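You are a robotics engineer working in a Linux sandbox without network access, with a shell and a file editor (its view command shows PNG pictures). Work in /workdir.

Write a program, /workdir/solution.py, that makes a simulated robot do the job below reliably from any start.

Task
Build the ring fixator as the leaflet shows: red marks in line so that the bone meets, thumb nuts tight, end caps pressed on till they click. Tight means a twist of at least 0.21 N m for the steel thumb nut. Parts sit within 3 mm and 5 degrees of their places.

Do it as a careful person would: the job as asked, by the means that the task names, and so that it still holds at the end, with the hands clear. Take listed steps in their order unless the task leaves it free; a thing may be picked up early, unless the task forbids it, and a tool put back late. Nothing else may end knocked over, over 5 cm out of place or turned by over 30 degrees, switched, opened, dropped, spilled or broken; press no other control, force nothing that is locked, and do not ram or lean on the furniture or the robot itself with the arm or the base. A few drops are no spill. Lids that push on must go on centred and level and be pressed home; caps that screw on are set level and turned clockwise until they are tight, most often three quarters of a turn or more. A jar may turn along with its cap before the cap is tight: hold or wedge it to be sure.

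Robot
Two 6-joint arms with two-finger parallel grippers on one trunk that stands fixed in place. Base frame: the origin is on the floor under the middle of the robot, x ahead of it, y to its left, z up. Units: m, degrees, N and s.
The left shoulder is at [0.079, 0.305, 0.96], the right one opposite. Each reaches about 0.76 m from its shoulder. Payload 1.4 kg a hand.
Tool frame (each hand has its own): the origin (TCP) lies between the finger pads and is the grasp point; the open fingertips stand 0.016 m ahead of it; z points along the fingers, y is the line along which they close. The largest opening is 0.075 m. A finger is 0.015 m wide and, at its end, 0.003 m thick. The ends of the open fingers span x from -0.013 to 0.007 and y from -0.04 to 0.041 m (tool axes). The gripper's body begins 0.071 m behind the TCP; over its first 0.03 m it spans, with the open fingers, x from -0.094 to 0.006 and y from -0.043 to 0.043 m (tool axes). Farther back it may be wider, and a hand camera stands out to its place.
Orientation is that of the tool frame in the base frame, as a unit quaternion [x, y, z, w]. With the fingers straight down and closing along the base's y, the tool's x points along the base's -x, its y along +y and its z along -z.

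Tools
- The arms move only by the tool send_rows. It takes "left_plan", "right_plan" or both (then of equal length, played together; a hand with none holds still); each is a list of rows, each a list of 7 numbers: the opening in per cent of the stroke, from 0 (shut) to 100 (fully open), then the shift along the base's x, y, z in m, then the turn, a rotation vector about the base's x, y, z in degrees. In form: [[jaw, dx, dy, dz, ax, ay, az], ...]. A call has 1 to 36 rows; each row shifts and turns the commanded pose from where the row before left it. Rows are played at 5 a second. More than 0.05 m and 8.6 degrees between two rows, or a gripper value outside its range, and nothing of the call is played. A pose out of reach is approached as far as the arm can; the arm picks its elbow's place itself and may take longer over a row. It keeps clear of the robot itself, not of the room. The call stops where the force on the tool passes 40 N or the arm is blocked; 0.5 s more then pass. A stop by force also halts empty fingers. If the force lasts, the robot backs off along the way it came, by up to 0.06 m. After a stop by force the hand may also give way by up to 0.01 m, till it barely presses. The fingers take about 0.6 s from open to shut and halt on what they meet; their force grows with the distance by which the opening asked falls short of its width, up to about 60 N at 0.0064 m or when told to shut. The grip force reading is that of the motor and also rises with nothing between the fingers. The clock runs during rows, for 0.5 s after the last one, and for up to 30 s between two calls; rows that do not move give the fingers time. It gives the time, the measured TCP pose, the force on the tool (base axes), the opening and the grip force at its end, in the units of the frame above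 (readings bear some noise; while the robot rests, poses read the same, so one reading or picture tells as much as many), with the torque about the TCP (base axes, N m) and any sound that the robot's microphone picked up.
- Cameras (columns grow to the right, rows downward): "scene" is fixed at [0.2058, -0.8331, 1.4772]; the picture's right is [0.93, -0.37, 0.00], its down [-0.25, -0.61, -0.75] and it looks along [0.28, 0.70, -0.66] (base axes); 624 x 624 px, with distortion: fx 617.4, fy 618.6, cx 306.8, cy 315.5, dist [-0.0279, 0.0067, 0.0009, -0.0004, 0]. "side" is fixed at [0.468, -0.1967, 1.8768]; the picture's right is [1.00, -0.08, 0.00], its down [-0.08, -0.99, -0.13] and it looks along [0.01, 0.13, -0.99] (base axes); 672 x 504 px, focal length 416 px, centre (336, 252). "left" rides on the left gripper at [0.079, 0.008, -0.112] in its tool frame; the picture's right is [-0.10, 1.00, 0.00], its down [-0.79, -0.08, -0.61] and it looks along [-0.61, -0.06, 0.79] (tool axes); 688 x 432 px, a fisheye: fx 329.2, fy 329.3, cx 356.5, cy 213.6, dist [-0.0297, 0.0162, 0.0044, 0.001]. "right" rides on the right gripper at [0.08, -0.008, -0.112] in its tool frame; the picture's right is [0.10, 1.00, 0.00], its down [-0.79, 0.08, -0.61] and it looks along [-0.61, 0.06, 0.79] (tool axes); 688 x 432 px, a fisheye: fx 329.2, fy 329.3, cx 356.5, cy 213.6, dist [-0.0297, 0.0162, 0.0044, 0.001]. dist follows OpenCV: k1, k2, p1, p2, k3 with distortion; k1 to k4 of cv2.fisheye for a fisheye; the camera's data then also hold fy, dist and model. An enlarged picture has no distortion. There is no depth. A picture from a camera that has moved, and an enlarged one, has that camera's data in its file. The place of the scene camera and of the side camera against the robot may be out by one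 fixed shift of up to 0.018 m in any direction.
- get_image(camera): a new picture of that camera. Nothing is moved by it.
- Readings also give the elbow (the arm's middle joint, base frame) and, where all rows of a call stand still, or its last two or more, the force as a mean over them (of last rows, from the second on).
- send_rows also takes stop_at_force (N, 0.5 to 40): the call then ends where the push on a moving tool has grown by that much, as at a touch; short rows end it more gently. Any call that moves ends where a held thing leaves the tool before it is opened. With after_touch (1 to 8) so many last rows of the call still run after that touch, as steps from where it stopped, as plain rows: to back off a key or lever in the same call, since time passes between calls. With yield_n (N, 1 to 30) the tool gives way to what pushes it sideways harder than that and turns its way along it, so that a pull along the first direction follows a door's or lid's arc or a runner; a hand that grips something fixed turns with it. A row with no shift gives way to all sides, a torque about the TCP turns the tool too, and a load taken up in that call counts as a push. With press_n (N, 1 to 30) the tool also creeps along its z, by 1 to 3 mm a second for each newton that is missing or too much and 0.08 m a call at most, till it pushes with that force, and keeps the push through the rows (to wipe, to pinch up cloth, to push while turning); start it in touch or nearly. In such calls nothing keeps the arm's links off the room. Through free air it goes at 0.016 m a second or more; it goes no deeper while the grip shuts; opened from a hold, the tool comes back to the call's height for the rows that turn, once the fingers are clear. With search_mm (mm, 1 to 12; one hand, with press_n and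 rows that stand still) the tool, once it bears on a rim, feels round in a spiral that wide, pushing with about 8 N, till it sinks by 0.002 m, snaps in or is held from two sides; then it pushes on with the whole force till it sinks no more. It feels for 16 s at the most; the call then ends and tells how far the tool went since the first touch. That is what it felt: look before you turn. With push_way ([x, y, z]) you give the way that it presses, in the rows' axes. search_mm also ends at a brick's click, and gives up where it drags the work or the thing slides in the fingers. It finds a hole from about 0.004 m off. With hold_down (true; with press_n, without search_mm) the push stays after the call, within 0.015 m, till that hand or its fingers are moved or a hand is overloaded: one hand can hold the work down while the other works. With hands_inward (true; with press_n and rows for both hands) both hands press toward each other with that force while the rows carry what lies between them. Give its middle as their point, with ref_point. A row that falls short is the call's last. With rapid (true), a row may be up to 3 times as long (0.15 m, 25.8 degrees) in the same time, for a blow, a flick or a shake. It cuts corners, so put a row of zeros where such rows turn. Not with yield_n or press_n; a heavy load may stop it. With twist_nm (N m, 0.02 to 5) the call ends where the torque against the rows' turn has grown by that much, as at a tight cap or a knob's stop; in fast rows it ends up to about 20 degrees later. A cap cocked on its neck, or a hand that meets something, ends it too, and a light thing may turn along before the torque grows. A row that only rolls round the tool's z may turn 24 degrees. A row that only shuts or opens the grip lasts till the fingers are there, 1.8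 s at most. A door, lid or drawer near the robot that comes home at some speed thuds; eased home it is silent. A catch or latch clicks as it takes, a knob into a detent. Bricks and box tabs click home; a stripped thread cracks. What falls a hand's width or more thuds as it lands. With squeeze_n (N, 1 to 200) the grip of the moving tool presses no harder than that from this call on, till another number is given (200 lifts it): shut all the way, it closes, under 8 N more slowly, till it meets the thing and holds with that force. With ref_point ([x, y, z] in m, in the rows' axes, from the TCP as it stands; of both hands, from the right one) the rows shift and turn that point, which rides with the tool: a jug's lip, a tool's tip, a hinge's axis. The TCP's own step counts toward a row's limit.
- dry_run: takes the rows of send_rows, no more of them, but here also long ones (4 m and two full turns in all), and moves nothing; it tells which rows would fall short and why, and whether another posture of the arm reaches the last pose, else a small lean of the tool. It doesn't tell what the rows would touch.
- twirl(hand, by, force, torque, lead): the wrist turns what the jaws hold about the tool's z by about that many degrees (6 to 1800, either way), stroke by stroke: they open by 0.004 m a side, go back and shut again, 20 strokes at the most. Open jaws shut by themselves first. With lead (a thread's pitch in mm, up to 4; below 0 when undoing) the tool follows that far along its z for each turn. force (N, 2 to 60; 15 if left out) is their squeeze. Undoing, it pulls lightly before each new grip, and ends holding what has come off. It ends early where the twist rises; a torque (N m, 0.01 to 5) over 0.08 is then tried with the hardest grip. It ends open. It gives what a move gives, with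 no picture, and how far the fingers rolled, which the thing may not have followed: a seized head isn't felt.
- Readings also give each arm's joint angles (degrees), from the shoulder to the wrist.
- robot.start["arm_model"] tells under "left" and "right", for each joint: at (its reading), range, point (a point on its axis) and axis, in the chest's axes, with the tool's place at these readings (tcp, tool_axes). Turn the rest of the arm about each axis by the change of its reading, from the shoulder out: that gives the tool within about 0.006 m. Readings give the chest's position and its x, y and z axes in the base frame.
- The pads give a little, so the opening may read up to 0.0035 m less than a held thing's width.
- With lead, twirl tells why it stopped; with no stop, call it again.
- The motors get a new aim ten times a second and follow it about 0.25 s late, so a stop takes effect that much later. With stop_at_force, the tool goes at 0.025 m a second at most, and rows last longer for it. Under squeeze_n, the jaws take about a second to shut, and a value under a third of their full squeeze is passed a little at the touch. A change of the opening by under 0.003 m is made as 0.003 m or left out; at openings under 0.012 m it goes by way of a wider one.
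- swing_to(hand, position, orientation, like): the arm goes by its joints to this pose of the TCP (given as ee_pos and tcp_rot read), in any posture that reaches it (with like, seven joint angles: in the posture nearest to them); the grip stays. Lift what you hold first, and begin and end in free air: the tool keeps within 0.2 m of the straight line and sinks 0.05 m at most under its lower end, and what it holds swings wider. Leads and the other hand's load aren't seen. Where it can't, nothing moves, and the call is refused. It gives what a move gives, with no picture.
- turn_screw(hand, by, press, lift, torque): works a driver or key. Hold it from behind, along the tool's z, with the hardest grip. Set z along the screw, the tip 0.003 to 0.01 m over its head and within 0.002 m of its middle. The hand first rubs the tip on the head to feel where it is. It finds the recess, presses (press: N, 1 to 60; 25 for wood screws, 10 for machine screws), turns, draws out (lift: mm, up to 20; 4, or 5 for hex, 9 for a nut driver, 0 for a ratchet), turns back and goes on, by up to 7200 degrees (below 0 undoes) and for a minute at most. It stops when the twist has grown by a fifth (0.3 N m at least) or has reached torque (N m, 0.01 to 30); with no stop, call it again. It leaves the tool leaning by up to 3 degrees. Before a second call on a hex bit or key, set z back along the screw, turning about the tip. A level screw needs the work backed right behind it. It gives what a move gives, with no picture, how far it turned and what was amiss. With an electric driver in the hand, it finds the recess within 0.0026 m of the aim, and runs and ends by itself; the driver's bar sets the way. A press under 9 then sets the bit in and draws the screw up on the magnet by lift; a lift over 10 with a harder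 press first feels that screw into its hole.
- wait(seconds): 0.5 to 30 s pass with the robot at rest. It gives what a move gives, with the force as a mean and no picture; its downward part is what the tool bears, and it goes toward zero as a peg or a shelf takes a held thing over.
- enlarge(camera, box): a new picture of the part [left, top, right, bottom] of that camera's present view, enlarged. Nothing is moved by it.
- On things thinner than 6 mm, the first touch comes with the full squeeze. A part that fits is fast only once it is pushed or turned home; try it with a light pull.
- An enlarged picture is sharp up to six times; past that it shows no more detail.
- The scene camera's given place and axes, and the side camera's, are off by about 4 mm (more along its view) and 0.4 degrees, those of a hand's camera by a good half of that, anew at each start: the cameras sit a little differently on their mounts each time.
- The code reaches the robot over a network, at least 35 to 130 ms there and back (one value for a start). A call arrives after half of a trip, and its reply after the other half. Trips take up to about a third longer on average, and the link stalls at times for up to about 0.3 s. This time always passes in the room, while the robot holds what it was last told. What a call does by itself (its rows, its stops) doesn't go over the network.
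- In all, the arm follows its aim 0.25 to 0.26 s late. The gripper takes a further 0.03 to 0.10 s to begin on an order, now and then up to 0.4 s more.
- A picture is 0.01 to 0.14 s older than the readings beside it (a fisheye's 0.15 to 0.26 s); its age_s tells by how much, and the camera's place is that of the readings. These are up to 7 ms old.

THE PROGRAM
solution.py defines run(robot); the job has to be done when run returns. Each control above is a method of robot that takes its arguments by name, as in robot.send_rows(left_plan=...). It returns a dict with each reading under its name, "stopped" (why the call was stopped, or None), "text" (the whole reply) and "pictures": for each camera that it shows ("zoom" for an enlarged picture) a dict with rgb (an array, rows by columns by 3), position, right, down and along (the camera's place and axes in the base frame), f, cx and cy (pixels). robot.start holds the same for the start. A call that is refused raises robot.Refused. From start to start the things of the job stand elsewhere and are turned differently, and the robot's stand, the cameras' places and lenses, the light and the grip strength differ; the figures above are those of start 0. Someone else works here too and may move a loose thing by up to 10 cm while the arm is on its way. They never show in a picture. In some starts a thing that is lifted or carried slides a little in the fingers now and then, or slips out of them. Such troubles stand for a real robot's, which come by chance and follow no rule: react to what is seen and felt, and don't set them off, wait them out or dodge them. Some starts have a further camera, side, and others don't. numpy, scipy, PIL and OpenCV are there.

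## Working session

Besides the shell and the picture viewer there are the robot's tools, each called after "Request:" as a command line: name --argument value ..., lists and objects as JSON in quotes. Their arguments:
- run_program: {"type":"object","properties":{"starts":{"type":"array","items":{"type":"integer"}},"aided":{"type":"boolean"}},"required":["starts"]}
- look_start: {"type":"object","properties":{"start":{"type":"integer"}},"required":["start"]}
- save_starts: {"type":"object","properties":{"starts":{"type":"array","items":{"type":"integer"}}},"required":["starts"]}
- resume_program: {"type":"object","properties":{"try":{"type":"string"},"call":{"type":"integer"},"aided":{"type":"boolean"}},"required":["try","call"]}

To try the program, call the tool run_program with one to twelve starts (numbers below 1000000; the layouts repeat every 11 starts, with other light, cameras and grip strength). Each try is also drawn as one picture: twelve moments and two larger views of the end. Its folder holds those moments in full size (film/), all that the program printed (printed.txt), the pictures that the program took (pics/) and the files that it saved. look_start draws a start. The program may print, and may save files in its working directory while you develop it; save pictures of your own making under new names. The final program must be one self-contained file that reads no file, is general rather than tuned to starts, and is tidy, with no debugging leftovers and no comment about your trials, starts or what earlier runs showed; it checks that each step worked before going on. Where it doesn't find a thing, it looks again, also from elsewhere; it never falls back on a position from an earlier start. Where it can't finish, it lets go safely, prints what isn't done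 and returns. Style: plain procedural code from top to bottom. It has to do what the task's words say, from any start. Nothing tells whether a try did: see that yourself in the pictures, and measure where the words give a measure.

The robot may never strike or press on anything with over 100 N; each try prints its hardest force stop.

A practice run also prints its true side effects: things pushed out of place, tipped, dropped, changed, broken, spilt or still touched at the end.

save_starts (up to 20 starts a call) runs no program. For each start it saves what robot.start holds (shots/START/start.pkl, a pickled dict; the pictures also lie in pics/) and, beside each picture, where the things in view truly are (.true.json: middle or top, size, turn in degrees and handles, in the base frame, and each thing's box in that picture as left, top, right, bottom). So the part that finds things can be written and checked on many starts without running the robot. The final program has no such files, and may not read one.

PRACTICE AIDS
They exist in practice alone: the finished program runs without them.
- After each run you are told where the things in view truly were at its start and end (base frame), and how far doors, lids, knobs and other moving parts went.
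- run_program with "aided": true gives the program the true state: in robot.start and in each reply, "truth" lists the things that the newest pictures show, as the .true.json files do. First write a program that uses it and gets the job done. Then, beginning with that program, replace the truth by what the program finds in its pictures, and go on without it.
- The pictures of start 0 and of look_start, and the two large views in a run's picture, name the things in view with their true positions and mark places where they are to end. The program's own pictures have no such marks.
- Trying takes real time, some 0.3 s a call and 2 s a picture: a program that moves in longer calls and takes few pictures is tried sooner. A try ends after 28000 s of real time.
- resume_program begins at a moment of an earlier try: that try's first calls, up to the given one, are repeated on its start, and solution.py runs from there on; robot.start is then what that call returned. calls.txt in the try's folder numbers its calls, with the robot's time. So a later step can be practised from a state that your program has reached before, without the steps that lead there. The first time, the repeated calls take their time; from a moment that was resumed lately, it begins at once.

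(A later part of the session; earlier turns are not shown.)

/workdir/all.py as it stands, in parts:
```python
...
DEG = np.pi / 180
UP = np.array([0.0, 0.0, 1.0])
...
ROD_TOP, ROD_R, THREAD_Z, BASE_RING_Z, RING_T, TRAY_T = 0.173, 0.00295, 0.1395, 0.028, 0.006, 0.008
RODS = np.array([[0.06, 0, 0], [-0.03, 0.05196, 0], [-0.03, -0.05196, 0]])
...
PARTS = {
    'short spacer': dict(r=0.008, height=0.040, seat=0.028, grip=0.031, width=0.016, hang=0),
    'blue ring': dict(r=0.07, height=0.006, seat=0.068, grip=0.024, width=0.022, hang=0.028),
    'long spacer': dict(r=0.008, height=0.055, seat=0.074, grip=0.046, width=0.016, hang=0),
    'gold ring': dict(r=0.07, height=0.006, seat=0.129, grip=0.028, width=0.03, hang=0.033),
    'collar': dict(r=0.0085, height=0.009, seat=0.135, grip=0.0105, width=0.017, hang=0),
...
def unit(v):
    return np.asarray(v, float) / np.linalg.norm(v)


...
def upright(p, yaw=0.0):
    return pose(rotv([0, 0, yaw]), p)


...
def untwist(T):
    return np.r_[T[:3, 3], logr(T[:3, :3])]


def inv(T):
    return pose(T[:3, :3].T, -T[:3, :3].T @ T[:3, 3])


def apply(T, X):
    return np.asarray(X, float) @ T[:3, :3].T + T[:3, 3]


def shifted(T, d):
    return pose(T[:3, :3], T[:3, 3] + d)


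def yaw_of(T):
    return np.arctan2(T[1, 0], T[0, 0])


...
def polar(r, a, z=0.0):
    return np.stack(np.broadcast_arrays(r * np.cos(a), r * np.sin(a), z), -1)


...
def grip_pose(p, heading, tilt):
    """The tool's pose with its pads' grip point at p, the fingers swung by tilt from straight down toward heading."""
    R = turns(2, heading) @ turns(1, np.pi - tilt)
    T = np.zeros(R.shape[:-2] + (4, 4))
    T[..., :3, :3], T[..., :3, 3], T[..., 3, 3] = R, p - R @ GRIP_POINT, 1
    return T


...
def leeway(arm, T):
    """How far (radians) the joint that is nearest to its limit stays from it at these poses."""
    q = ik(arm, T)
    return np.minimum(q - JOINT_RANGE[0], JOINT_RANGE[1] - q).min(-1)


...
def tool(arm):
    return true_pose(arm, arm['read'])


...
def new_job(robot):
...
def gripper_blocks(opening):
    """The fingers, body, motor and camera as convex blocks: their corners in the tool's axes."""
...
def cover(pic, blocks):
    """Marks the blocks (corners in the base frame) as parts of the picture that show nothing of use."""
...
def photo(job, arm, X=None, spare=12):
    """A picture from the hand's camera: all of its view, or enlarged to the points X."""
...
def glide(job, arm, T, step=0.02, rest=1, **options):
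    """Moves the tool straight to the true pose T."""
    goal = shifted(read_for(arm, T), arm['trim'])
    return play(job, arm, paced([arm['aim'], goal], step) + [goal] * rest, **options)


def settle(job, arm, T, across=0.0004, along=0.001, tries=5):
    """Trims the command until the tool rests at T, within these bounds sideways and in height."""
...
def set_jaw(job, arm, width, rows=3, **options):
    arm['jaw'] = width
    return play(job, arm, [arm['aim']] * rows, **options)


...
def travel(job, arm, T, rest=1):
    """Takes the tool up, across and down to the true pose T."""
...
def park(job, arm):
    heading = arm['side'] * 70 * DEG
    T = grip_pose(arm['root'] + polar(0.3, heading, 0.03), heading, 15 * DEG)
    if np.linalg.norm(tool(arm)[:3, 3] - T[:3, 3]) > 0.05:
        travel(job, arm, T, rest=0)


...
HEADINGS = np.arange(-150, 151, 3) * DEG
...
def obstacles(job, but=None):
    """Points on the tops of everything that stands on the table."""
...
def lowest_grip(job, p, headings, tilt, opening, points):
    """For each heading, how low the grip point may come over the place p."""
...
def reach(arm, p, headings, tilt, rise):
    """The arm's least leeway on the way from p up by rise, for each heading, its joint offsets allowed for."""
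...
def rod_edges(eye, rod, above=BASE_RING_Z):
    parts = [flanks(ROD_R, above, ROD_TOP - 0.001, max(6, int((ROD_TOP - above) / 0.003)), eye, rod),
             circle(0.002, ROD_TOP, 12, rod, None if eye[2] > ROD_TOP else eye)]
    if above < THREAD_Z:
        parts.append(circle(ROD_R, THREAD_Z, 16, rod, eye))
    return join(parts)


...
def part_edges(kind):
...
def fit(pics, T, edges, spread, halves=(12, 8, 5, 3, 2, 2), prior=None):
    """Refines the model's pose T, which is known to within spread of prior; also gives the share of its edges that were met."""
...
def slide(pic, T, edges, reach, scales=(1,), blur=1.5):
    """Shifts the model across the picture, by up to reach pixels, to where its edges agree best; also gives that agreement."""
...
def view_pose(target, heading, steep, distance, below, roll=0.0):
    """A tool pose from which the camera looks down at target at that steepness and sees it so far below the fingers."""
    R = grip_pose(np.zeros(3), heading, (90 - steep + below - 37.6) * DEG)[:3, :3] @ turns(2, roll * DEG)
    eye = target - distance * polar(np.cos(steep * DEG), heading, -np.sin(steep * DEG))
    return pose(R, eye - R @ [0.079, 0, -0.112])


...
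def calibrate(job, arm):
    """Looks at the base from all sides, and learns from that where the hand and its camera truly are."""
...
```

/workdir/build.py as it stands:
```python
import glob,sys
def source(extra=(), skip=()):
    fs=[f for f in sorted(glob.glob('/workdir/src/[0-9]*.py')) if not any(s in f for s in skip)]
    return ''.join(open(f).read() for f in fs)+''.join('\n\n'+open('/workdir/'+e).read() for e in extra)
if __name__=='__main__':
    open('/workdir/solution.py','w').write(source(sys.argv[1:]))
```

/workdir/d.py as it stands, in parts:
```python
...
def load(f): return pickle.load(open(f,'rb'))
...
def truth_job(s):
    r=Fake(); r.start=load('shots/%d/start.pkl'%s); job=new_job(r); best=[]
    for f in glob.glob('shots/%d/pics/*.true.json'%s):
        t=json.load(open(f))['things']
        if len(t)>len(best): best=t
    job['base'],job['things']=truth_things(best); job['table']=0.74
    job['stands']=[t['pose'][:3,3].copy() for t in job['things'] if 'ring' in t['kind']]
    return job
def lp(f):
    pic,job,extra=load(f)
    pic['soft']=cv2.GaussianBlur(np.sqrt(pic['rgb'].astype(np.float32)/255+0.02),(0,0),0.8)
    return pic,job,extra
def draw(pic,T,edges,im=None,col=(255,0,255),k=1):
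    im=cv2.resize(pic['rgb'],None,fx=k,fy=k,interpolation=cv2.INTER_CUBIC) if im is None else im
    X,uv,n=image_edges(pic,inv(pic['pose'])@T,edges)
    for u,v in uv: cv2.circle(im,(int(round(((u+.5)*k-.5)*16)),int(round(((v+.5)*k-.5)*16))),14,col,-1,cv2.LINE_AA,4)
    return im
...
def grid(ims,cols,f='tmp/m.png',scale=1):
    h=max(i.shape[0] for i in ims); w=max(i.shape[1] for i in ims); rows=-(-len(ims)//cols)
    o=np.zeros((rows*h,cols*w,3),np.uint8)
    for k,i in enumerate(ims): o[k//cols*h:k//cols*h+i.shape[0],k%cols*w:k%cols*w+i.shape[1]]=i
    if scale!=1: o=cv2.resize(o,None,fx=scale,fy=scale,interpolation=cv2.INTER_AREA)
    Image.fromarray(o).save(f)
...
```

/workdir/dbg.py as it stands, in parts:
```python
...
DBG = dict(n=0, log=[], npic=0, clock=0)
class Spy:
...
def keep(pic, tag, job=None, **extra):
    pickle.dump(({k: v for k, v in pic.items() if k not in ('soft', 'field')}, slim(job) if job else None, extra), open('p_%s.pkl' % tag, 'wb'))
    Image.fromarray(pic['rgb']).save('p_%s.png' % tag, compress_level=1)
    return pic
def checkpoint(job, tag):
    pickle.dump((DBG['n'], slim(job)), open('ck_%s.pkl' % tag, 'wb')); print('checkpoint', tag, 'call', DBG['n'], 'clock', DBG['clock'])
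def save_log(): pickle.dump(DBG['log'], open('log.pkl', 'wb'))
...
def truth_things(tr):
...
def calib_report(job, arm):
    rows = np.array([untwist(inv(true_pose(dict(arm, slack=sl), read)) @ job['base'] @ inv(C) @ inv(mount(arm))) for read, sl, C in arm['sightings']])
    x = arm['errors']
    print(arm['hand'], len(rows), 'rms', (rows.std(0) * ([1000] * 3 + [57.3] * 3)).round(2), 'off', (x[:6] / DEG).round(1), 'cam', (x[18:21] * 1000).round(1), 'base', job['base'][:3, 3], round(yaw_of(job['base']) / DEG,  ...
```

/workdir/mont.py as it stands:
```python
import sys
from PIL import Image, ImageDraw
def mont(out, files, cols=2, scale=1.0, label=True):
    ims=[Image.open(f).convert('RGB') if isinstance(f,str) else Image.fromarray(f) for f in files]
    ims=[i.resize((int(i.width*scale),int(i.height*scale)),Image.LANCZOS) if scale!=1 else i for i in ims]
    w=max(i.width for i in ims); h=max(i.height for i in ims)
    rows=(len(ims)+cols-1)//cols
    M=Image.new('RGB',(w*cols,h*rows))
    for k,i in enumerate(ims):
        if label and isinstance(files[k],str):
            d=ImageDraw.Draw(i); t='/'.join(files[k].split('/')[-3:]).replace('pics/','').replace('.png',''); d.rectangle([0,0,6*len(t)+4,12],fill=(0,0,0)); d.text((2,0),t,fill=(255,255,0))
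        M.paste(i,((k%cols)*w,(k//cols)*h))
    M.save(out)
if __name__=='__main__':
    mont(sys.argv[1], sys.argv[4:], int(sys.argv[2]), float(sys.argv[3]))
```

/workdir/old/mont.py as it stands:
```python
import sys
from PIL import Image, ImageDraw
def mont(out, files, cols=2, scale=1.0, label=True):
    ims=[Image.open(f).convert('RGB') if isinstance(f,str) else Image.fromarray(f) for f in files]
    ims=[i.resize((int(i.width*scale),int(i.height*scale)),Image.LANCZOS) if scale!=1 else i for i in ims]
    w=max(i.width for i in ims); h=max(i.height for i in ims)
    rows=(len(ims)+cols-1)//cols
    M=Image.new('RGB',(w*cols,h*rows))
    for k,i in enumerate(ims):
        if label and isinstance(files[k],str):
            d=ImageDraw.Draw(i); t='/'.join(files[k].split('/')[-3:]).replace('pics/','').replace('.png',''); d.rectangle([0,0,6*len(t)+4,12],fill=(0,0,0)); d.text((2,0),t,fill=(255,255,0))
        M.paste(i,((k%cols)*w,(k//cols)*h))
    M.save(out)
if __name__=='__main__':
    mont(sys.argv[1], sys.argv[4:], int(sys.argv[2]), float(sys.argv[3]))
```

View /workdir/tmp/m.png

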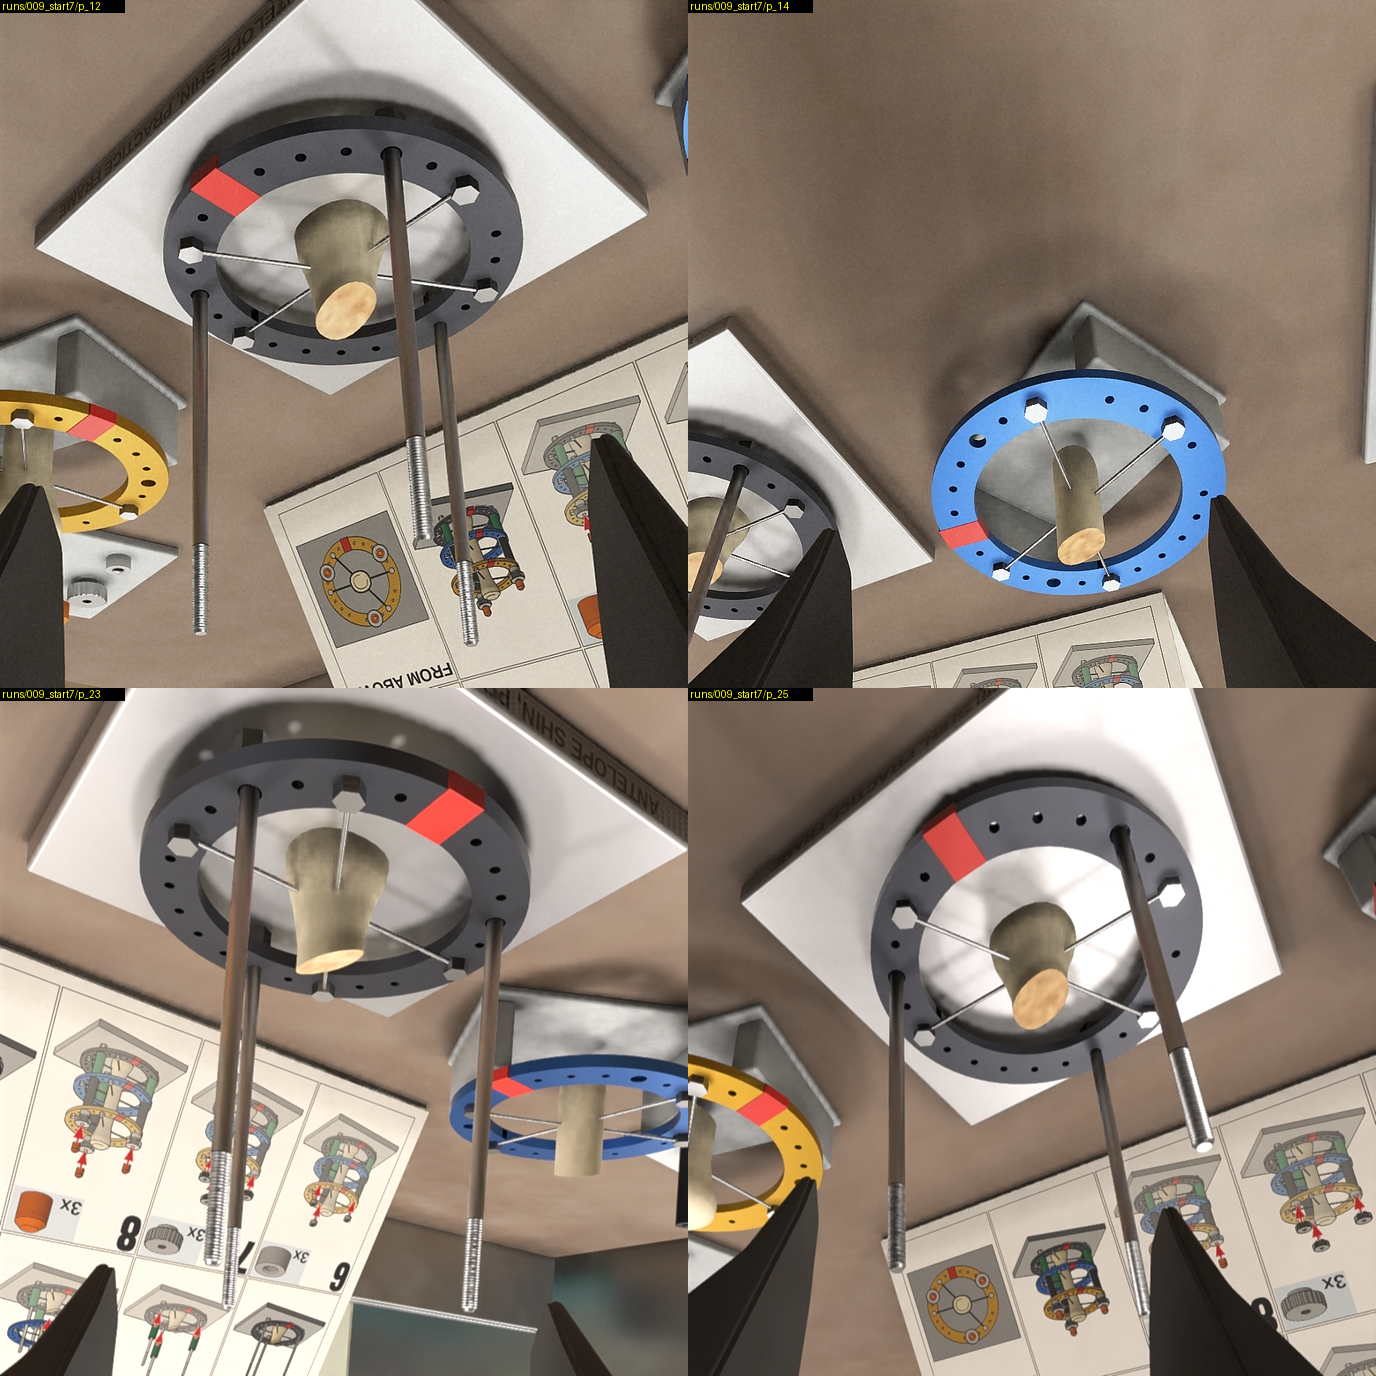

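```bash
cd /workdir && cat >> dbg.py <<'EOF'
def restore(robot, f):
    n, job = pickle.load(open(f, 'rb')); job['robot'] = Spy(robot); DBG['n'] = n
    for a in job['arms'].values(): a['lens'] = dict(a['lens'], rgb=np.zeros((432, 688, 3), np.uint8))
    return job
def things_from_truth(job, tr):
    B, things = truth_things(tr); M = job['base'] @ inv(B)
    for t in things: t['pose'] = M @ t['pose']
    job['things'] = things; job['stands'] = [t['pose'][:3, 3].copy() for t in things if 'ring' in t['kind']]
def mm(v): return (np.asarray(v) * 1000).round(1)
def pp(T): x = untwist(T); return '%s mm %s deg' % (mm(x[:3]), (x[3:] / DEG).round(1))
def lean(T): return round(np.arccos(np.clip(T[2, 2], -1, 1)) / DEG, 1)
def st(arm): return 'F %s Tq %s op %.1f' % (arm['force'], arm['torque'], arm['opening'] * 1000)
EOF
python3 - <<'EOF'
from d import *
n,job=load('runs/009_start7/ck_cal.pkl'); print(n, job['arms']['left'].keys())
tr=load('runs/009_start7/truth.pkl'); print(tr and [(t['name'],t['centre'],t['yaw']) for t in tr])
j=truth_job(7); print([(t['kind'],t['pose'][:3,3].round(3), round(yaw_of(t['pose'])/DEG)) for t in j['things']])
EOF
python3 t9.py | sed -n '/^L 7/,/^L 8/p'
```

```text
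57 dict_keys(['hand', 'side', 'root', 'jaw', 'held', 'errors', 'trim', 'load_depth', 'doubt', 'lens', 'read', 'opening', 'force', 'torque', 'aim', 'mount', 'sightings'])
[('fixator base', [0.483, -0.05, 0.826], -90.0), ('blue fixator ring', [0.531, 0.146, 0.788], -6.0), ('gold fixator ring', [0.464, -0.254, 0.786], -178.0), ('long spacer', [0.471, 0.331, 0.775], -98.0), ('short spacer', [0.478, 0.386, 0.768], -98.0), ('steel collar', [0.501, -0.403, 0.752], -81.0), ('long spacer', [0.525, 0.324, 0.775], -98.0), ('short spacer', [0.533, 0.378, 0.768], -98.0), ('steel collar', [0.555, -0.394, 0.752], -81.0), ('long spacer', [0.58, 0.316, 0.775], -98.0), ('short spacer', [0.587, 0.371, 0.768], -98.0), ('steel collar', [0.61, -0.386, 0.752], -81.0), ('steel thumb nut', [0.509, -0.452, 0.755], -81.0), ('end cap', [0.517, -0.502, 0.756], -81.0), ('steel thumb nut', [0.563, -0.444, 0.755], -81.0), ('end cap', [0.571, -0.493, 0.756], -81.0)]
[('blue ring', array([0.531, 0.146, 0.785]), 84), ('gold ring', array([ 0.464, -0.254,  0.782]), -88), ('long spacer', array([0.471, 0.331, 0.748]), -8), ('short spacer', array([0.478, 0.386, 0.748]), -8), ('collar', array([ 0.501, -0.403,  0.748]), 9), ('long spacer', array([0.525, 0.324, 0.748]), -8), ('short spacer', array([0.533, 0.378, 0.748]), -8), ('collar', array([ 0.555, -0.394,  0.748]), 9), ('long spacer', array([0.58 , 0.316, 0.748]), -8), ('short spacer', array([0.587, 0.371, 0.748]), -8), ('collar', array([ 0.61 , -0.386,  0.748]), 9), ('thumb nut', array([ 0.509, -0.452,  0.748]), 9), ('end cap', array([ 0.517, -0.502,  0.748]), 9), ('thumb nut', array([ 0.563, -0.444,  0.748]), 9), ('end cap', array([ 0.571, -0.493,  0.748]), 9), ('thumb nut', array([ 0.618, -0.436,  0.748]), 9), ('end cap', array([ 0.626, -0.485,  0.748]), 9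)]
L 7 [ 0.483 -0.05 ] 17
  short spacer  | l t60  -30> -51 lee 40 62 drop   0 | l t60  -24>  -6 lee 49 51 drop   0 | l t60  -21> -69 lee 55 61 drop   0
  blue ring     | l t30   21> -63 lee 50 16 drop   0
  long spacer   | l t40   51> -36 lee 54 15 drop   0 | l t35   33> -36 lee 66 45 drop   0 | l t35    3> -45 lee 67 22 drop   0
  gold ring     | r t35  -72>  15 lee 29 47 drop   0
  collar        | r t40  -51>  84 lee 59 16 drop   6 | r t40   12>  30 lee 69 61 drop   6 | r t40   -9>  30 lee 63 57 drop   6
  thumb nut     | r t35  -48>  27 lee 67 42 drop   0 | r t35  -15>  39 lee 67 52 drop   0 | r t35  -15>  27 lee 48 56 drop   0
  end cap       | r t35  -12>  27 lee 71 42 drop   0 | r t35  -21>  39 lee 60 52 drop   0 | r t35  -18>  27 lee 38 56 drop   0
  2.2s
L 8 [0.533 0.1  ] 17
```

```bash
cd /workdir && cat > xp.py <<'EOF'
def box_of(T, r, z0, z1):
    return apply(T, np.vstack([polar(r, np.arange(8) * np.pi / 4, z) for z in (z0, z1)]))
def options(job, arm, thing, seat, tilt, top):
    part = PARTS[thing['kind']]; obs = obstacles(job, thing); p = thing['pose'][:3, 3] + UP * part['grip']
    free = lowest_grip(job, p, HEADINGS, tilt, part['width'] + 0.014, obs) <= p[2]
    drop = np.maximum(lowest_grip(job, seat, HEADINGS, tilt, part['width'] + 0.006, obs) - seat[2], 0)
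    a = np.where(free, reach(arm, p, HEADINGS, tilt, 0.04), -1); b = reach(arm, seat, HEADINGS, tilt, top - seat[2])
    ca = np.where(a > 0, np.maximum(0, 15 - a / DEG) * 2, 1e4) - a * 0.1
    cb = np.where(b > 0, np.maximum(0, 15 - b / DEG) * 2 + drop * 1000, 1e4) - b * 0.1
    return ca, cb, drop
def xpick(job, arm, thing, heading, tilt, tag, **grip_opts):
    part = PARTS[thing['kind']]; edges = part_edges(thing['kind'])
    grip = lambda: grip_pose(thing['pose'][:3, 3] + UP * part['grip'], heading, tilt)
    arm['jaw'] = part['width'] + 0.02
    travel(job, arm, shifted(grip(), UP * 0.035), rest=2)
    pic = photo(job, arm, box_of(thing['pose'], part['r'] + 0.012, -0.01, part['height'] + 0.01))
    T, sc = slide(pic, thing['pose'], edges, 90, (0.94, 0.97, 1, 1.03, 1.06))
    T, sh = fit([pic], T, edges, [0.005] * 3 + [0.005, 0.005, 1e-4])
    keep(pic, tag + 'a', job, T=T); print(tag, 'look', mm(T[:3, 3] - thing['pose'][:3, 3]), round(sc, 2), round(sh, 2))
    thing['pose'] = upright(T[:3, 3], yaw_of(T))
    arm['jaw'] = part['width'] + 0.014
    glide(job, arm, grip(), 0.012); ok = settle(job, arm, grip())
    pic = photo(job, arm, box_of(thing['pose'], part['r'] + 0.012, -0.004, part['height'] + 0.01))
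    T, sh = fit([pic], thing['pose'], edges, [0.005] * 3 + [0.005, 0.005, 1e-4], (24, 16, 12, 8, 5, 3, 2, 2))
    keep(pic, tag + 'b', job, T=T); print(tag, 'near', ok, mm(T[:3, 3] - thing['pose'][:3, 3]), round(sh, 2), st(arm))
    before = tool(arm)
    set_jaw(job, arm, 0, 1, **grip_opts); print(tag, 'shut', st(arm), pp(inv(before) @ tool(arm)))
    H = inv(before) @ T
    glide(job, arm, shifted(grip(), UP * 0.03), 0.012, rest=2)
    H2 = inhand(job, arm, thing['kind'], H, tag + 'c'); print(tag, 'moved in hand', pp(inv(H) @ H2), st(arm))
    arm['held'] = H2; arm['load_depth'] = part['grip'] + 0.01
    return H2
def inhand(job, arm, kind, H, tag):
    part = PARTS[kind]; edges = part_edges(kind)
    pic = photo(job, arm, box_of(tool(arm) @ H, part['r'] + 0.006, -0.004, part['height'] + 0.004))
    pic['covered'][:] = 0
    T, sh = fit([pic], pic['tool'] @ H, edges, [0.004] * 3 + [0.1, 0.1, 1e-4], (32, 24, 16, 12, 8, 5, 3, 2, 2))
    keep(pic, tag, job, T=T); H = inv(pic['tool']) @ T
    print(tag, 'in hand: grip pt', mm(apply(H, UP * part['grip'])), 'lean', lean(T), round(sh, 2))
    return H
def watch(job, arm, X, tag, r=0.03, z0=-0.02, z1=0.05):
    return keep(photo(job, arm, box_of(upright(X), r, z0, z1)), tag, job)
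EOF
cat > e8.py <<'EOF'
def run(robot):
    job = new_job(Spy(robot)); L, R = job['arms']['left'], job['arms']['right']
    try:
        park(job, R)
        for arm in (L, R):
            calibrate(job, arm); calib_report(job, arm); park(job, arm)
        things_from_truth(job, robot.start['truth'])
        checkpoint(job, 'cal')
        B = job['base']; t = apply(B, UP * 0.13)
        travel(job, R, view_pose(t, 75 * DEG, 25, 0.36, 20)); print('obs leeway', leeway(R, tool(R)) / DEG)
        part = PARTS['short spacer']
        for k, (thing, stop) in enumerate(zip([t for t in job['things'] if t['kind'] == 'short spacer'], (0.165, 0.07, 0.028))):
            tilt = 60 * DEG; rod = apply(B, RODS[k]); tag = 's%d' % k
            ca, cb, drop = options(job, L, thing, rod + UP * (part['seat'] + part['grip']), tilt, rod[2] + ROD_TOP + part['grip'] + 0.012)
            hi, hj = HEADINGS[ca.argmin()], HEADINGS[cb.argmin()]; print('headings', hi / DEG, hj / DEG, ca.min(), cb.min())
            H = xpick(job, L, thing, hi, tilt, tag)
            at = lambda z, rod=rod: upright(rod + UP * z, yaw_of(thing['pose']) + hj - hi) @ inv(H)
            travel(job, L, at(ROD_TOP + 0.012), rest=2); settle(job, L, at(ROD_TOP + 0.012))
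            H = inhand(job, L, 'short spacer', H, tag + 'd')
            pic = photo(job, L, box_of(upright(rod), 0.015, 0.125, ROD_TOP + 0.03))
            edges = lambda eye: rod_edges(eye, np.zeros(3), 0.1)
            T, sh = fit([pic], upright(rod), edges, [0.003] * 3 + [0.002, 0.002, 1e-4], (32, 24, 16, 12, 8, 5, 3, 2, 2))
            keep(pic, tag + 'e', job, T=T); print('rod moved', mm(apply(T, UP * ROD_TOP) - rod - UP * ROD_TOP), sh)
            rod = apply(T, UP * ROD_TOP) - UP * ROD_TOP
            glide(job, L, at(ROD_TOP + 0.004, rod)); print(settle(job, L, at(ROD_TOP + 0.004, rod)), st(L))
            watch(job, R, rod + UP * ROD_TOP, tag + 'f')
            for z in [ROD_TOP - 0.002, 0.165] + [z for z in (0.14, 0.11, 0.07, 0.028) if z >= stop]:
                glide(job, L, at(z, rod), 0.006); print('  z', z, mm((tool(L) @ H)[:3, 3] - rod), st(L))
            watch(job, R, rod + UP * stop, tag + 'g')
            set_jaw(job, L, part['width'] + 0.007, 4)
            glide(job, L, at(ROD_TOP + 0.01, rod), 0.015)
            watch(job, R, rod + UP * 0.03, tag + 'h')
            thing['pose'] = upright(rod + UP * part['seat']); L['load_depth'] = 0
        checkpoint(job, 'sp')
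    except Exception: traceback.print_exc()
    save_log()
EOF
python3 build.py dbg.py xp.py e8.py
```

```text
(no output)
```

Request:
run_program --starts '[7]' --aided true

```text
start 7: the program ran to its end; ended at 204 s after 149 calls; force stops 0; side effects: none; picture: runs/011_start7/film.png
truly, at the start (base frame, m): fixator base middle [0.483, -0.05, 0.826], turned -90.0 degrees; blue fixator ring middle [0.531, 0.146, 0.788], turned -6.0 degrees; gold fixator ring middle [0.464, -0.254, 0.786], turned -178.0 degrees; long spacer middle [0.471, 0.331, 0.775], turned -98.0 degrees; short spacer middle [0.478, 0.386, 0.768], turned -98.0 degrees; steel collar middle [0.501, -0.403, 0.752], turned -81.0 degrees; long spacer middle [0.525, 0.324, 0.775], turned -98.0 degrees; short spacer middle [0.533, 0.378, 0.768], turned -98.0 degrees; steel collar middle [0.555, -0.394, 0.752], turned -81.0 degrees; long spacer middle [0.58, 0.316, 0.775], turned -98.0 degrees; short spacer middle [0.587, 0.371, 0.768], turned -98.0 degrees; steel collar middle [0.61, -0.386, 0.752], turned -81.0 degrees; steel thumb nut middle [0.509, -0.452, 0.755], turned -81.0 degrees; end cap middle [0.517, -0.502, 0.756], turned -81.0 degrees; steel thumb nut middle [0.563, -0.444, 0.755], turned -81.0 degrees; end cap middle [0.571, -0.493, 0.756], turned -81.0 degrees
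truly, at the end (base frame, m): fixator base middle [0.483, -0.05, 0.826], turned -90.0 degrees; blue fixator ring middle [0.531, 0.146, 0.788], turned -6.0 degrees; gold fixator ring middle [0.464, -0.254, 0.786], turned -178.0 degrees; long spacer middle [0.469, 0.329, 0.775], turned -97.0 degrees; short spacer middle [0.543, -0.05, 0.788], turned -132.0 degrees; steel collar middle [0.501, -0.403, 0.752], turned -81.0 degrees; long spacer middle [0.524, 0.322, 0.775], turned -97.0 degrees; short spacer middle [0.418, -0.043, 0.775], turned -55.0 degrees; steel collar middle [0.555, -0.394, 0.752], turned -81.0 degrees; long spacer middle [0.578, 0.315, 0.775], turned -97.0 degrees; short spacer middle [0.494, -0.163, 0.747], turned 13.0 degrees; steel collar middle [0.61, -0.386, 0.752], turned -81.0 degrees; steel thumb nut middle [0.509, -0.452, 0.755], turned -81.0 degrees; end cap middle [0.517, -0.502, 0.756], turned -81.0 degrees; steel thumb nut middle [0.563, -0.444, 0.755], turned -81.0 degrees; end cap middle [0.571, -0.493, 0.756], turned -81.0 degrees
F [ 1.1 -0.3 -0.1] Tq [ 0.04  0.   -0.01] op 14.1
s0d in hand: grip pt [ 0.3 -0.4  7.5] lean 1.1 0.76
rod moved [-1.3  1.8  0.5] 0.9444444444444444
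True F [0.1 0.2 0.5] Tq [-0.02  0.02 -0.01] op 14.1
  z 0.17099999999999999 [  0.7   0.7 175.4] F [-0.2  0.1 -0.1] Tq [0.01 0.03 0.02] op 14.1
  z 0.165 [  1.5  -0.5 170.8] F [-0.8  0.1  0.5] Tq [0.05 0.02 0.02] op 14.1
headings -27.0 -69.0 -0.08590896689764393 -0.0896409288395092
s1 look [-0.3  2.7  1.9] 0.79 0.89
s1 near False [ 0.2 -0.5  0.4] 0.94 F [0.8 1.  0.4] Tq [-0.03 -0.01 -0.01] op 30.1
s1 shut F [-0.1  0.8  0.5] Tq [-0.01  0.   -0.01] op 14.1 [0.8 0.2 0.3] mm [-0.3  0.5  0.2] deg
s1c in hand: grip pt [-0.2 -0.4  7.5] lean 1.7 0.74
s1 moved in hand [-0.6 -1.1  0.4] mm [-2.1 -0.7 -0. ] deg F [ 1.2  1.  -1.5] Tq [ 0.02  0.01 -0.02] op 14.1
s1d in hand: grip pt [-0.2 -0.4  7.4] lean 0.4 0.68
rod moved [-0.1  0.2  0.4] 0.9821428571428571
False F [ 0.8 -0.4  0.4] Tq [0.01 0.02 0.  ] op 14.1
  z 0.17099999999999999 [  0.6   0.7 173.3] F [ 0.6 -0.1 -0.1] Tq [0.   0.02 0.  ] op 14.1
  z 0.165 [  0.6  -0.1 170.4] F [-1.4  2.   3.1] Tq [ 0.07  0.07 -0.02] op 14.1
  z 0.14 [  0.5  -3.8 168.8] F [-5.2  7.   9.5] Tq [0.19 0.23 0.02] op 14.1
  z 0.11 [  7.6 -20.1 159.7] F [-4.6  4.   9.2] Tq [0.18 0.15 0.01] op 14.1
  z 0.07 [ 16.7 -36.3 116.2] F [ 2.8 -7.9  1.1] Tq [0.01 0.05 0.01] op 14.1
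  [113] heard: thud
headings -21.0 -69.0 -0.09716445685801167 -0.10567255934095549
s2 look [-0.2  1.3  2.1] 0.8 0.91
s2 near True [-0.3  0.1  0.3] 1.0 F [ 0.4  0.1 -0.1] Tq [ 0.    0.02 -0.03] op 30.1
s2 shut F [-0.8 -0.6 -0.5] Tq [-0.02  0.    0.  ] op 14.2 [-0.5  0.4  0.1] mm [-0.1 -0.1  0.1] deg
s2c in hand: grip pt [ 1.  -0.5  8.1] lean 0.7 0.8
s2 moved in hand [-0.6 -0.6 -0.8] mm [-1.1 -0.1  0. ] deg F [0.4 0.9 0. ] Tq [ 0.01 -0.01 -0.02] op 14.2
s2d in hand: grip pt [ 1.  -0.7  8.1] lean 0.6 0.8
rod moved [-0.5  0.4 -0.1] 0.9272727272727272
False F [-0.5 -0.2  0.4] Tq [ 0.01  0.   -0.01] op 14.2
  z 0.17099999999999999 [  0.2  -0.7 174.1] F [-0.6  0.   0.3] Tq [ 0.02 -0.03  0.  ] op 14.2
  z 0.165 [  0.3  -1.2 171. ] F [-1.7  1.1  0.7] Tq [0.07 0.05 0.  ] op 14.2
  z 0.14 [  0.3  -5.1 169.5] F [-4.4  6.   8.6] Tq [ 0.23  0.22 -0.02] op 14.1
  z 0.11 [  7.4 -21.1 162.1] F [-3.3  2.5  7.1] Tq [0.13 0.12 0.  ] op 14.1
  z 0.07 [ 13.6 -35.3 146.3] F [-4.1  1.3  8.9] Tq [0.22 0.14 0.09] op 14.1
  z 0.028 [ 17.5 -37.2  87.3] F [ 2.8 -6.4  3.5] Tq [ 0.22  0.11 -0.02] op 14.1
  [147] heard: thud
checkpoint sp call 149 clock 203.6
```

```bash
cd /workdir && head -14 runs/011_start7/printed.txt; r=runs/011_start7; python3 mont.py tmp/m.png 4 0.56 $r/p_s0a.png $r/p_s0b.png $r/p_s0c.png $r/p_s0e.png $r/p_s0f.png $r/p_s0g.png $r/p_s1f.png $r/p_s2f.png
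```

```text
left 9 rms [0.18 0.23 0.23 0.04 0.03 0.06] off [ 0.  -0.2 -0.3  0.8  1.6 -1.3] cam [ 1.1 -2.5  0.9] base [ 0.4769 -0.0571  0.7423] -0.38
right 9 rms [0.18 0.19 0.15 0.05 0.04 0.06] off [-0.3 -0.2 -0.2 -1.7  0.6 -1.5] cam [ 0.2 -2.6 -5.3] base [ 0.4769 -0.0571  0.7423] -0.38
checkpoint cal call 45 clock 69.1
obs leeway 19.67466071275714
headings -33.0 -51.0 -0.07088931438338068 -0.10843920148992812
s0 look [1.  2.6 1.8] 0.8 0.98
s0 near False [ 0.2 -0.   0.6] 0.9 F [-0.1  0.3  0.3] Tq [ 0.04  0.02 -0.02] op 30.1
s0 shut F [ 0.1  0.1 -0.2] Tq [-0.01 -0.02  0.  ] op 14.1 [-0.1  0.4  0. ] mm [-0.1 -0.1  0.3] deg
s0c in hand: grip pt [ 0.4 -0.8  7.5] lean 1.2 0.79
s0 moved in hand [-1.6 -1.  -0.2] mm [-0.6  0.8 -0. ] deg F [ 1.1 -0.3 -0.1] Tq [ 0.04  0.   -0.01] op 14.1
s0d in hand: grip pt [ 0.3 -0.4  7.5] lean 1.1 0.76
rod moved [-1.3  1.8  0.5] 0.9444444444444444
True F [0.1 0.2 0.5] Tq [-0.02  0.02 -0.01] op 14.1
  z 0.17099999999999999 [  0.7   0.7 175.4] F [-0.2  0.1 -0.1] Tq [0.01 0.03 0.02] op 14.1
```

View /workdir/tmp/m.png

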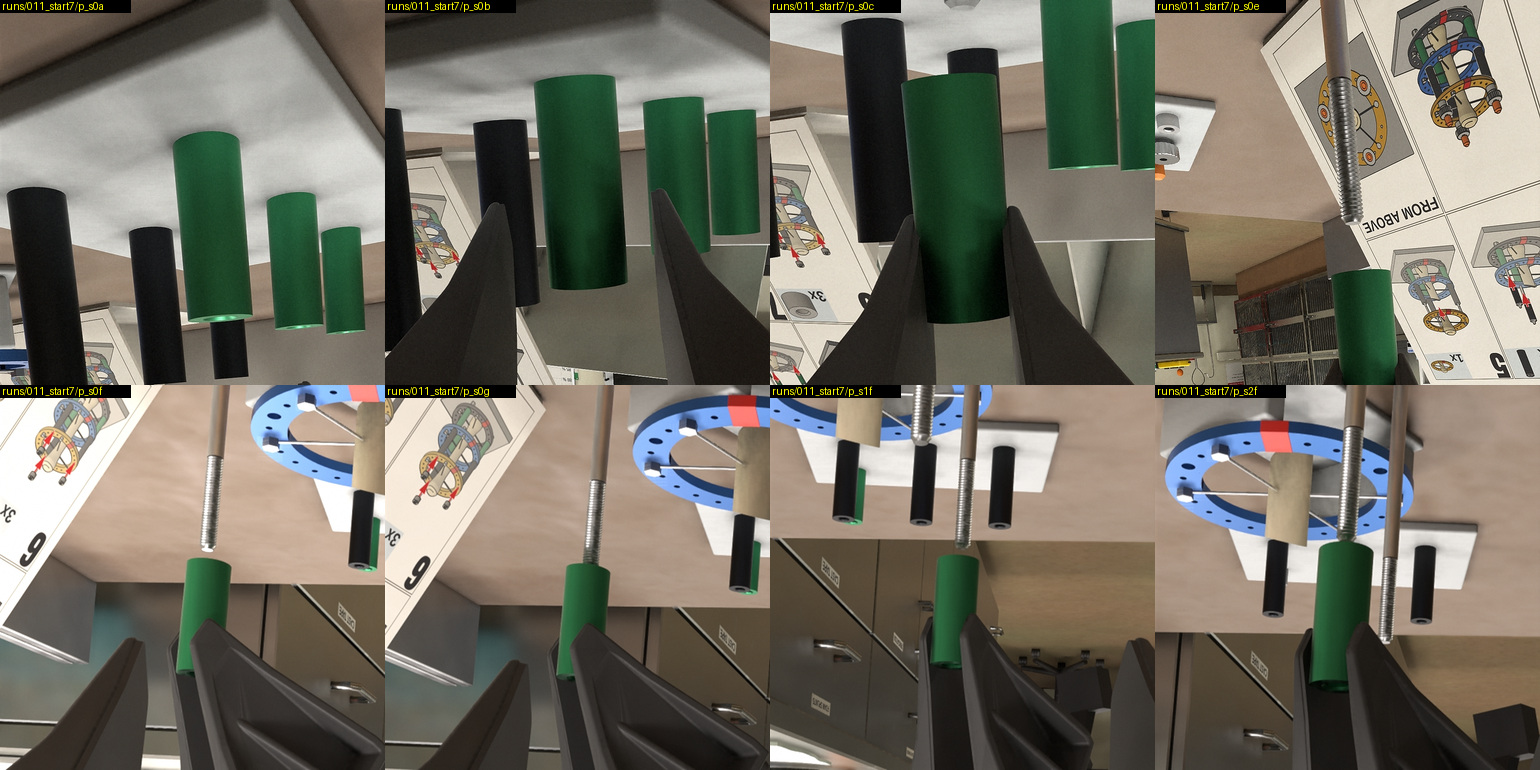

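```bash
cd /workdir && cat > t20.py <<'EOF'
from d import *
r='runs/011_start7/'
ims=[]
for k in range(3):
    pic,job,e=lp(r+'p_s%dd.pkl'%k); ims.append(draw(pic,e['T'],part_edges('short spacer')))
for k in range(3):
    pic,job,e=lp(r+'p_s%de.pkl'%k); ims.append(draw(pic,e['T'],lambda eye: rod_edges(eye,np.zeros(3),0.1)))
grid(ims,3,scale=0.75)
EOF
python3 t20.py
```

```text
(no output)
```

View /workdir/tmp/m.png

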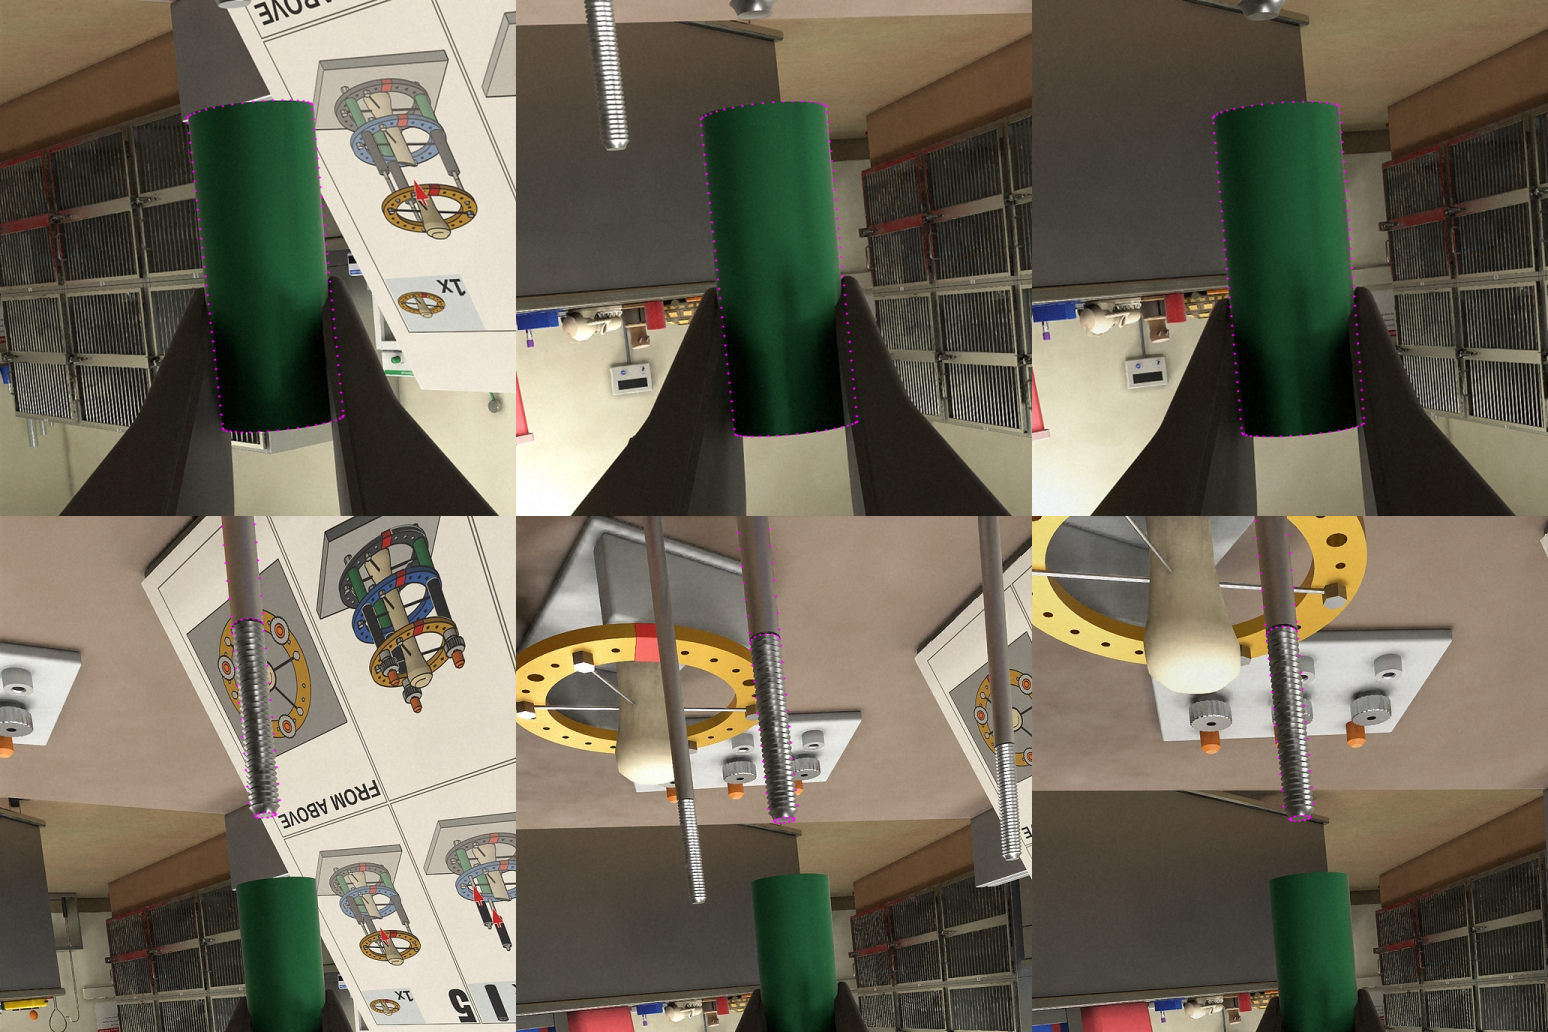

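```bash
cd /workdir && cat > t21.py <<'EOF'
from d import *
r='runs/011_start7/'
ims=[]
sp=part_edges('short spacer'); re=lambda eye: rod_edges(eye,np.zeros(3),0.1)
for k in range(3):
    pd,job,e=lp(r+'p_s%dd.pkl'%k); H=inv(pd['tool'])@e['T']
    pe,job,e=lp(r+'p_s%de.pkl'%k); Rl=e['T']
    for tag in 'fg'[:2 if k==0 else 1]:
        pf,job,_=lp(r+'p_s%d%s.pkl'%(k,tag)); L=job['arms']['left']; S=tool(L)@H
        cover(pf,[apply(tool(L),b) for b in gripper_blocks(L['opening'])])
        R2,s1=fit([pf],Rl,re,[0.002]*3+[0.002,0.002,1e-4],(24,16,12,8,5,3,2,2))
        S2,s2=fit([pf],S,sp,[0.002]*3+[0.05,0.05,1e-4],(24,16,12,8,5,3,2,2))
        C=inv(pf['pose']); d=unit((S[:3,3]-pf['pose'][:3,3])*[1,1,0]); lat=np.cross(UP,d)
        dl=unit((S[:3,3]-pd['pose'][:3,3])*[1,1,0])
        tipL=apply(Rl,UP*ROD_TOP); tipR=apply(R2,UP*ROD_TOP)
        print(k,tag,'left says',((S[:3,3]-tipL)*1000).round(2),'lat %.2f'%((S[:3,3]-tipL)@lat*1000),'| obs says lat %.2f z %.2f'%((S2[:3,3]-tipR)@lat*1000,(S2[:3,3]-tipR)[2]*1000),' rod diff %.2f spacer diff %.2f'%((tipR-tipL)@lat*1000,(S2[:3,3]-S[:3,3])@lat*1000),'lean lat L %.1f obs %.1f'%(S[:3,2]@lat/DEG,S2[:3,2]@lat/DEG),'lat.depthL %.2f'%(lat@dl),round(s1,2),round(s2,2))
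        ims.append(draw(pf,S2,sp,draw(pf,R2,re)))
grid(ims,4,scale=0.56)
EOF
python3 t20.py; python3 t21.py
```

```text
0 f left says [0.04 0.36 3.91] lat 0.11 | obs says lat 1.10 z 5.22  rod diff -1.85 spacer diff -0.86 lean lat L -0.4 obs -0.5 lat.depthL -0.85 0.82 0.86
0 g left says [ 1.49 -0.52 -2.22] lat -1.58 | obs says lat -0.52 z -1.01  rod diff -1.89 spacer diff -0.82 lean lat L 0.1 obs -0.4 lat.depthL -0.86 0.69 0.83
1 f left says [0.97 0.78 3.86] lat -0.86 | obs says lat -1.30 z 1.75  rod diff -0.09 spacer diff -0.54 lean lat L -0.1 obs 0.0 lat.depthL -0.44 0.8 0.71
2 f left says [-0.49 -0.49  2.82] lat 0.39 | obs says lat 0.25 z 2.58  rod diff -0.73 spacer diff -0.87 lean lat L 0.1 obs -0.0 lat.depthL -0.46 0.79 0.98
```

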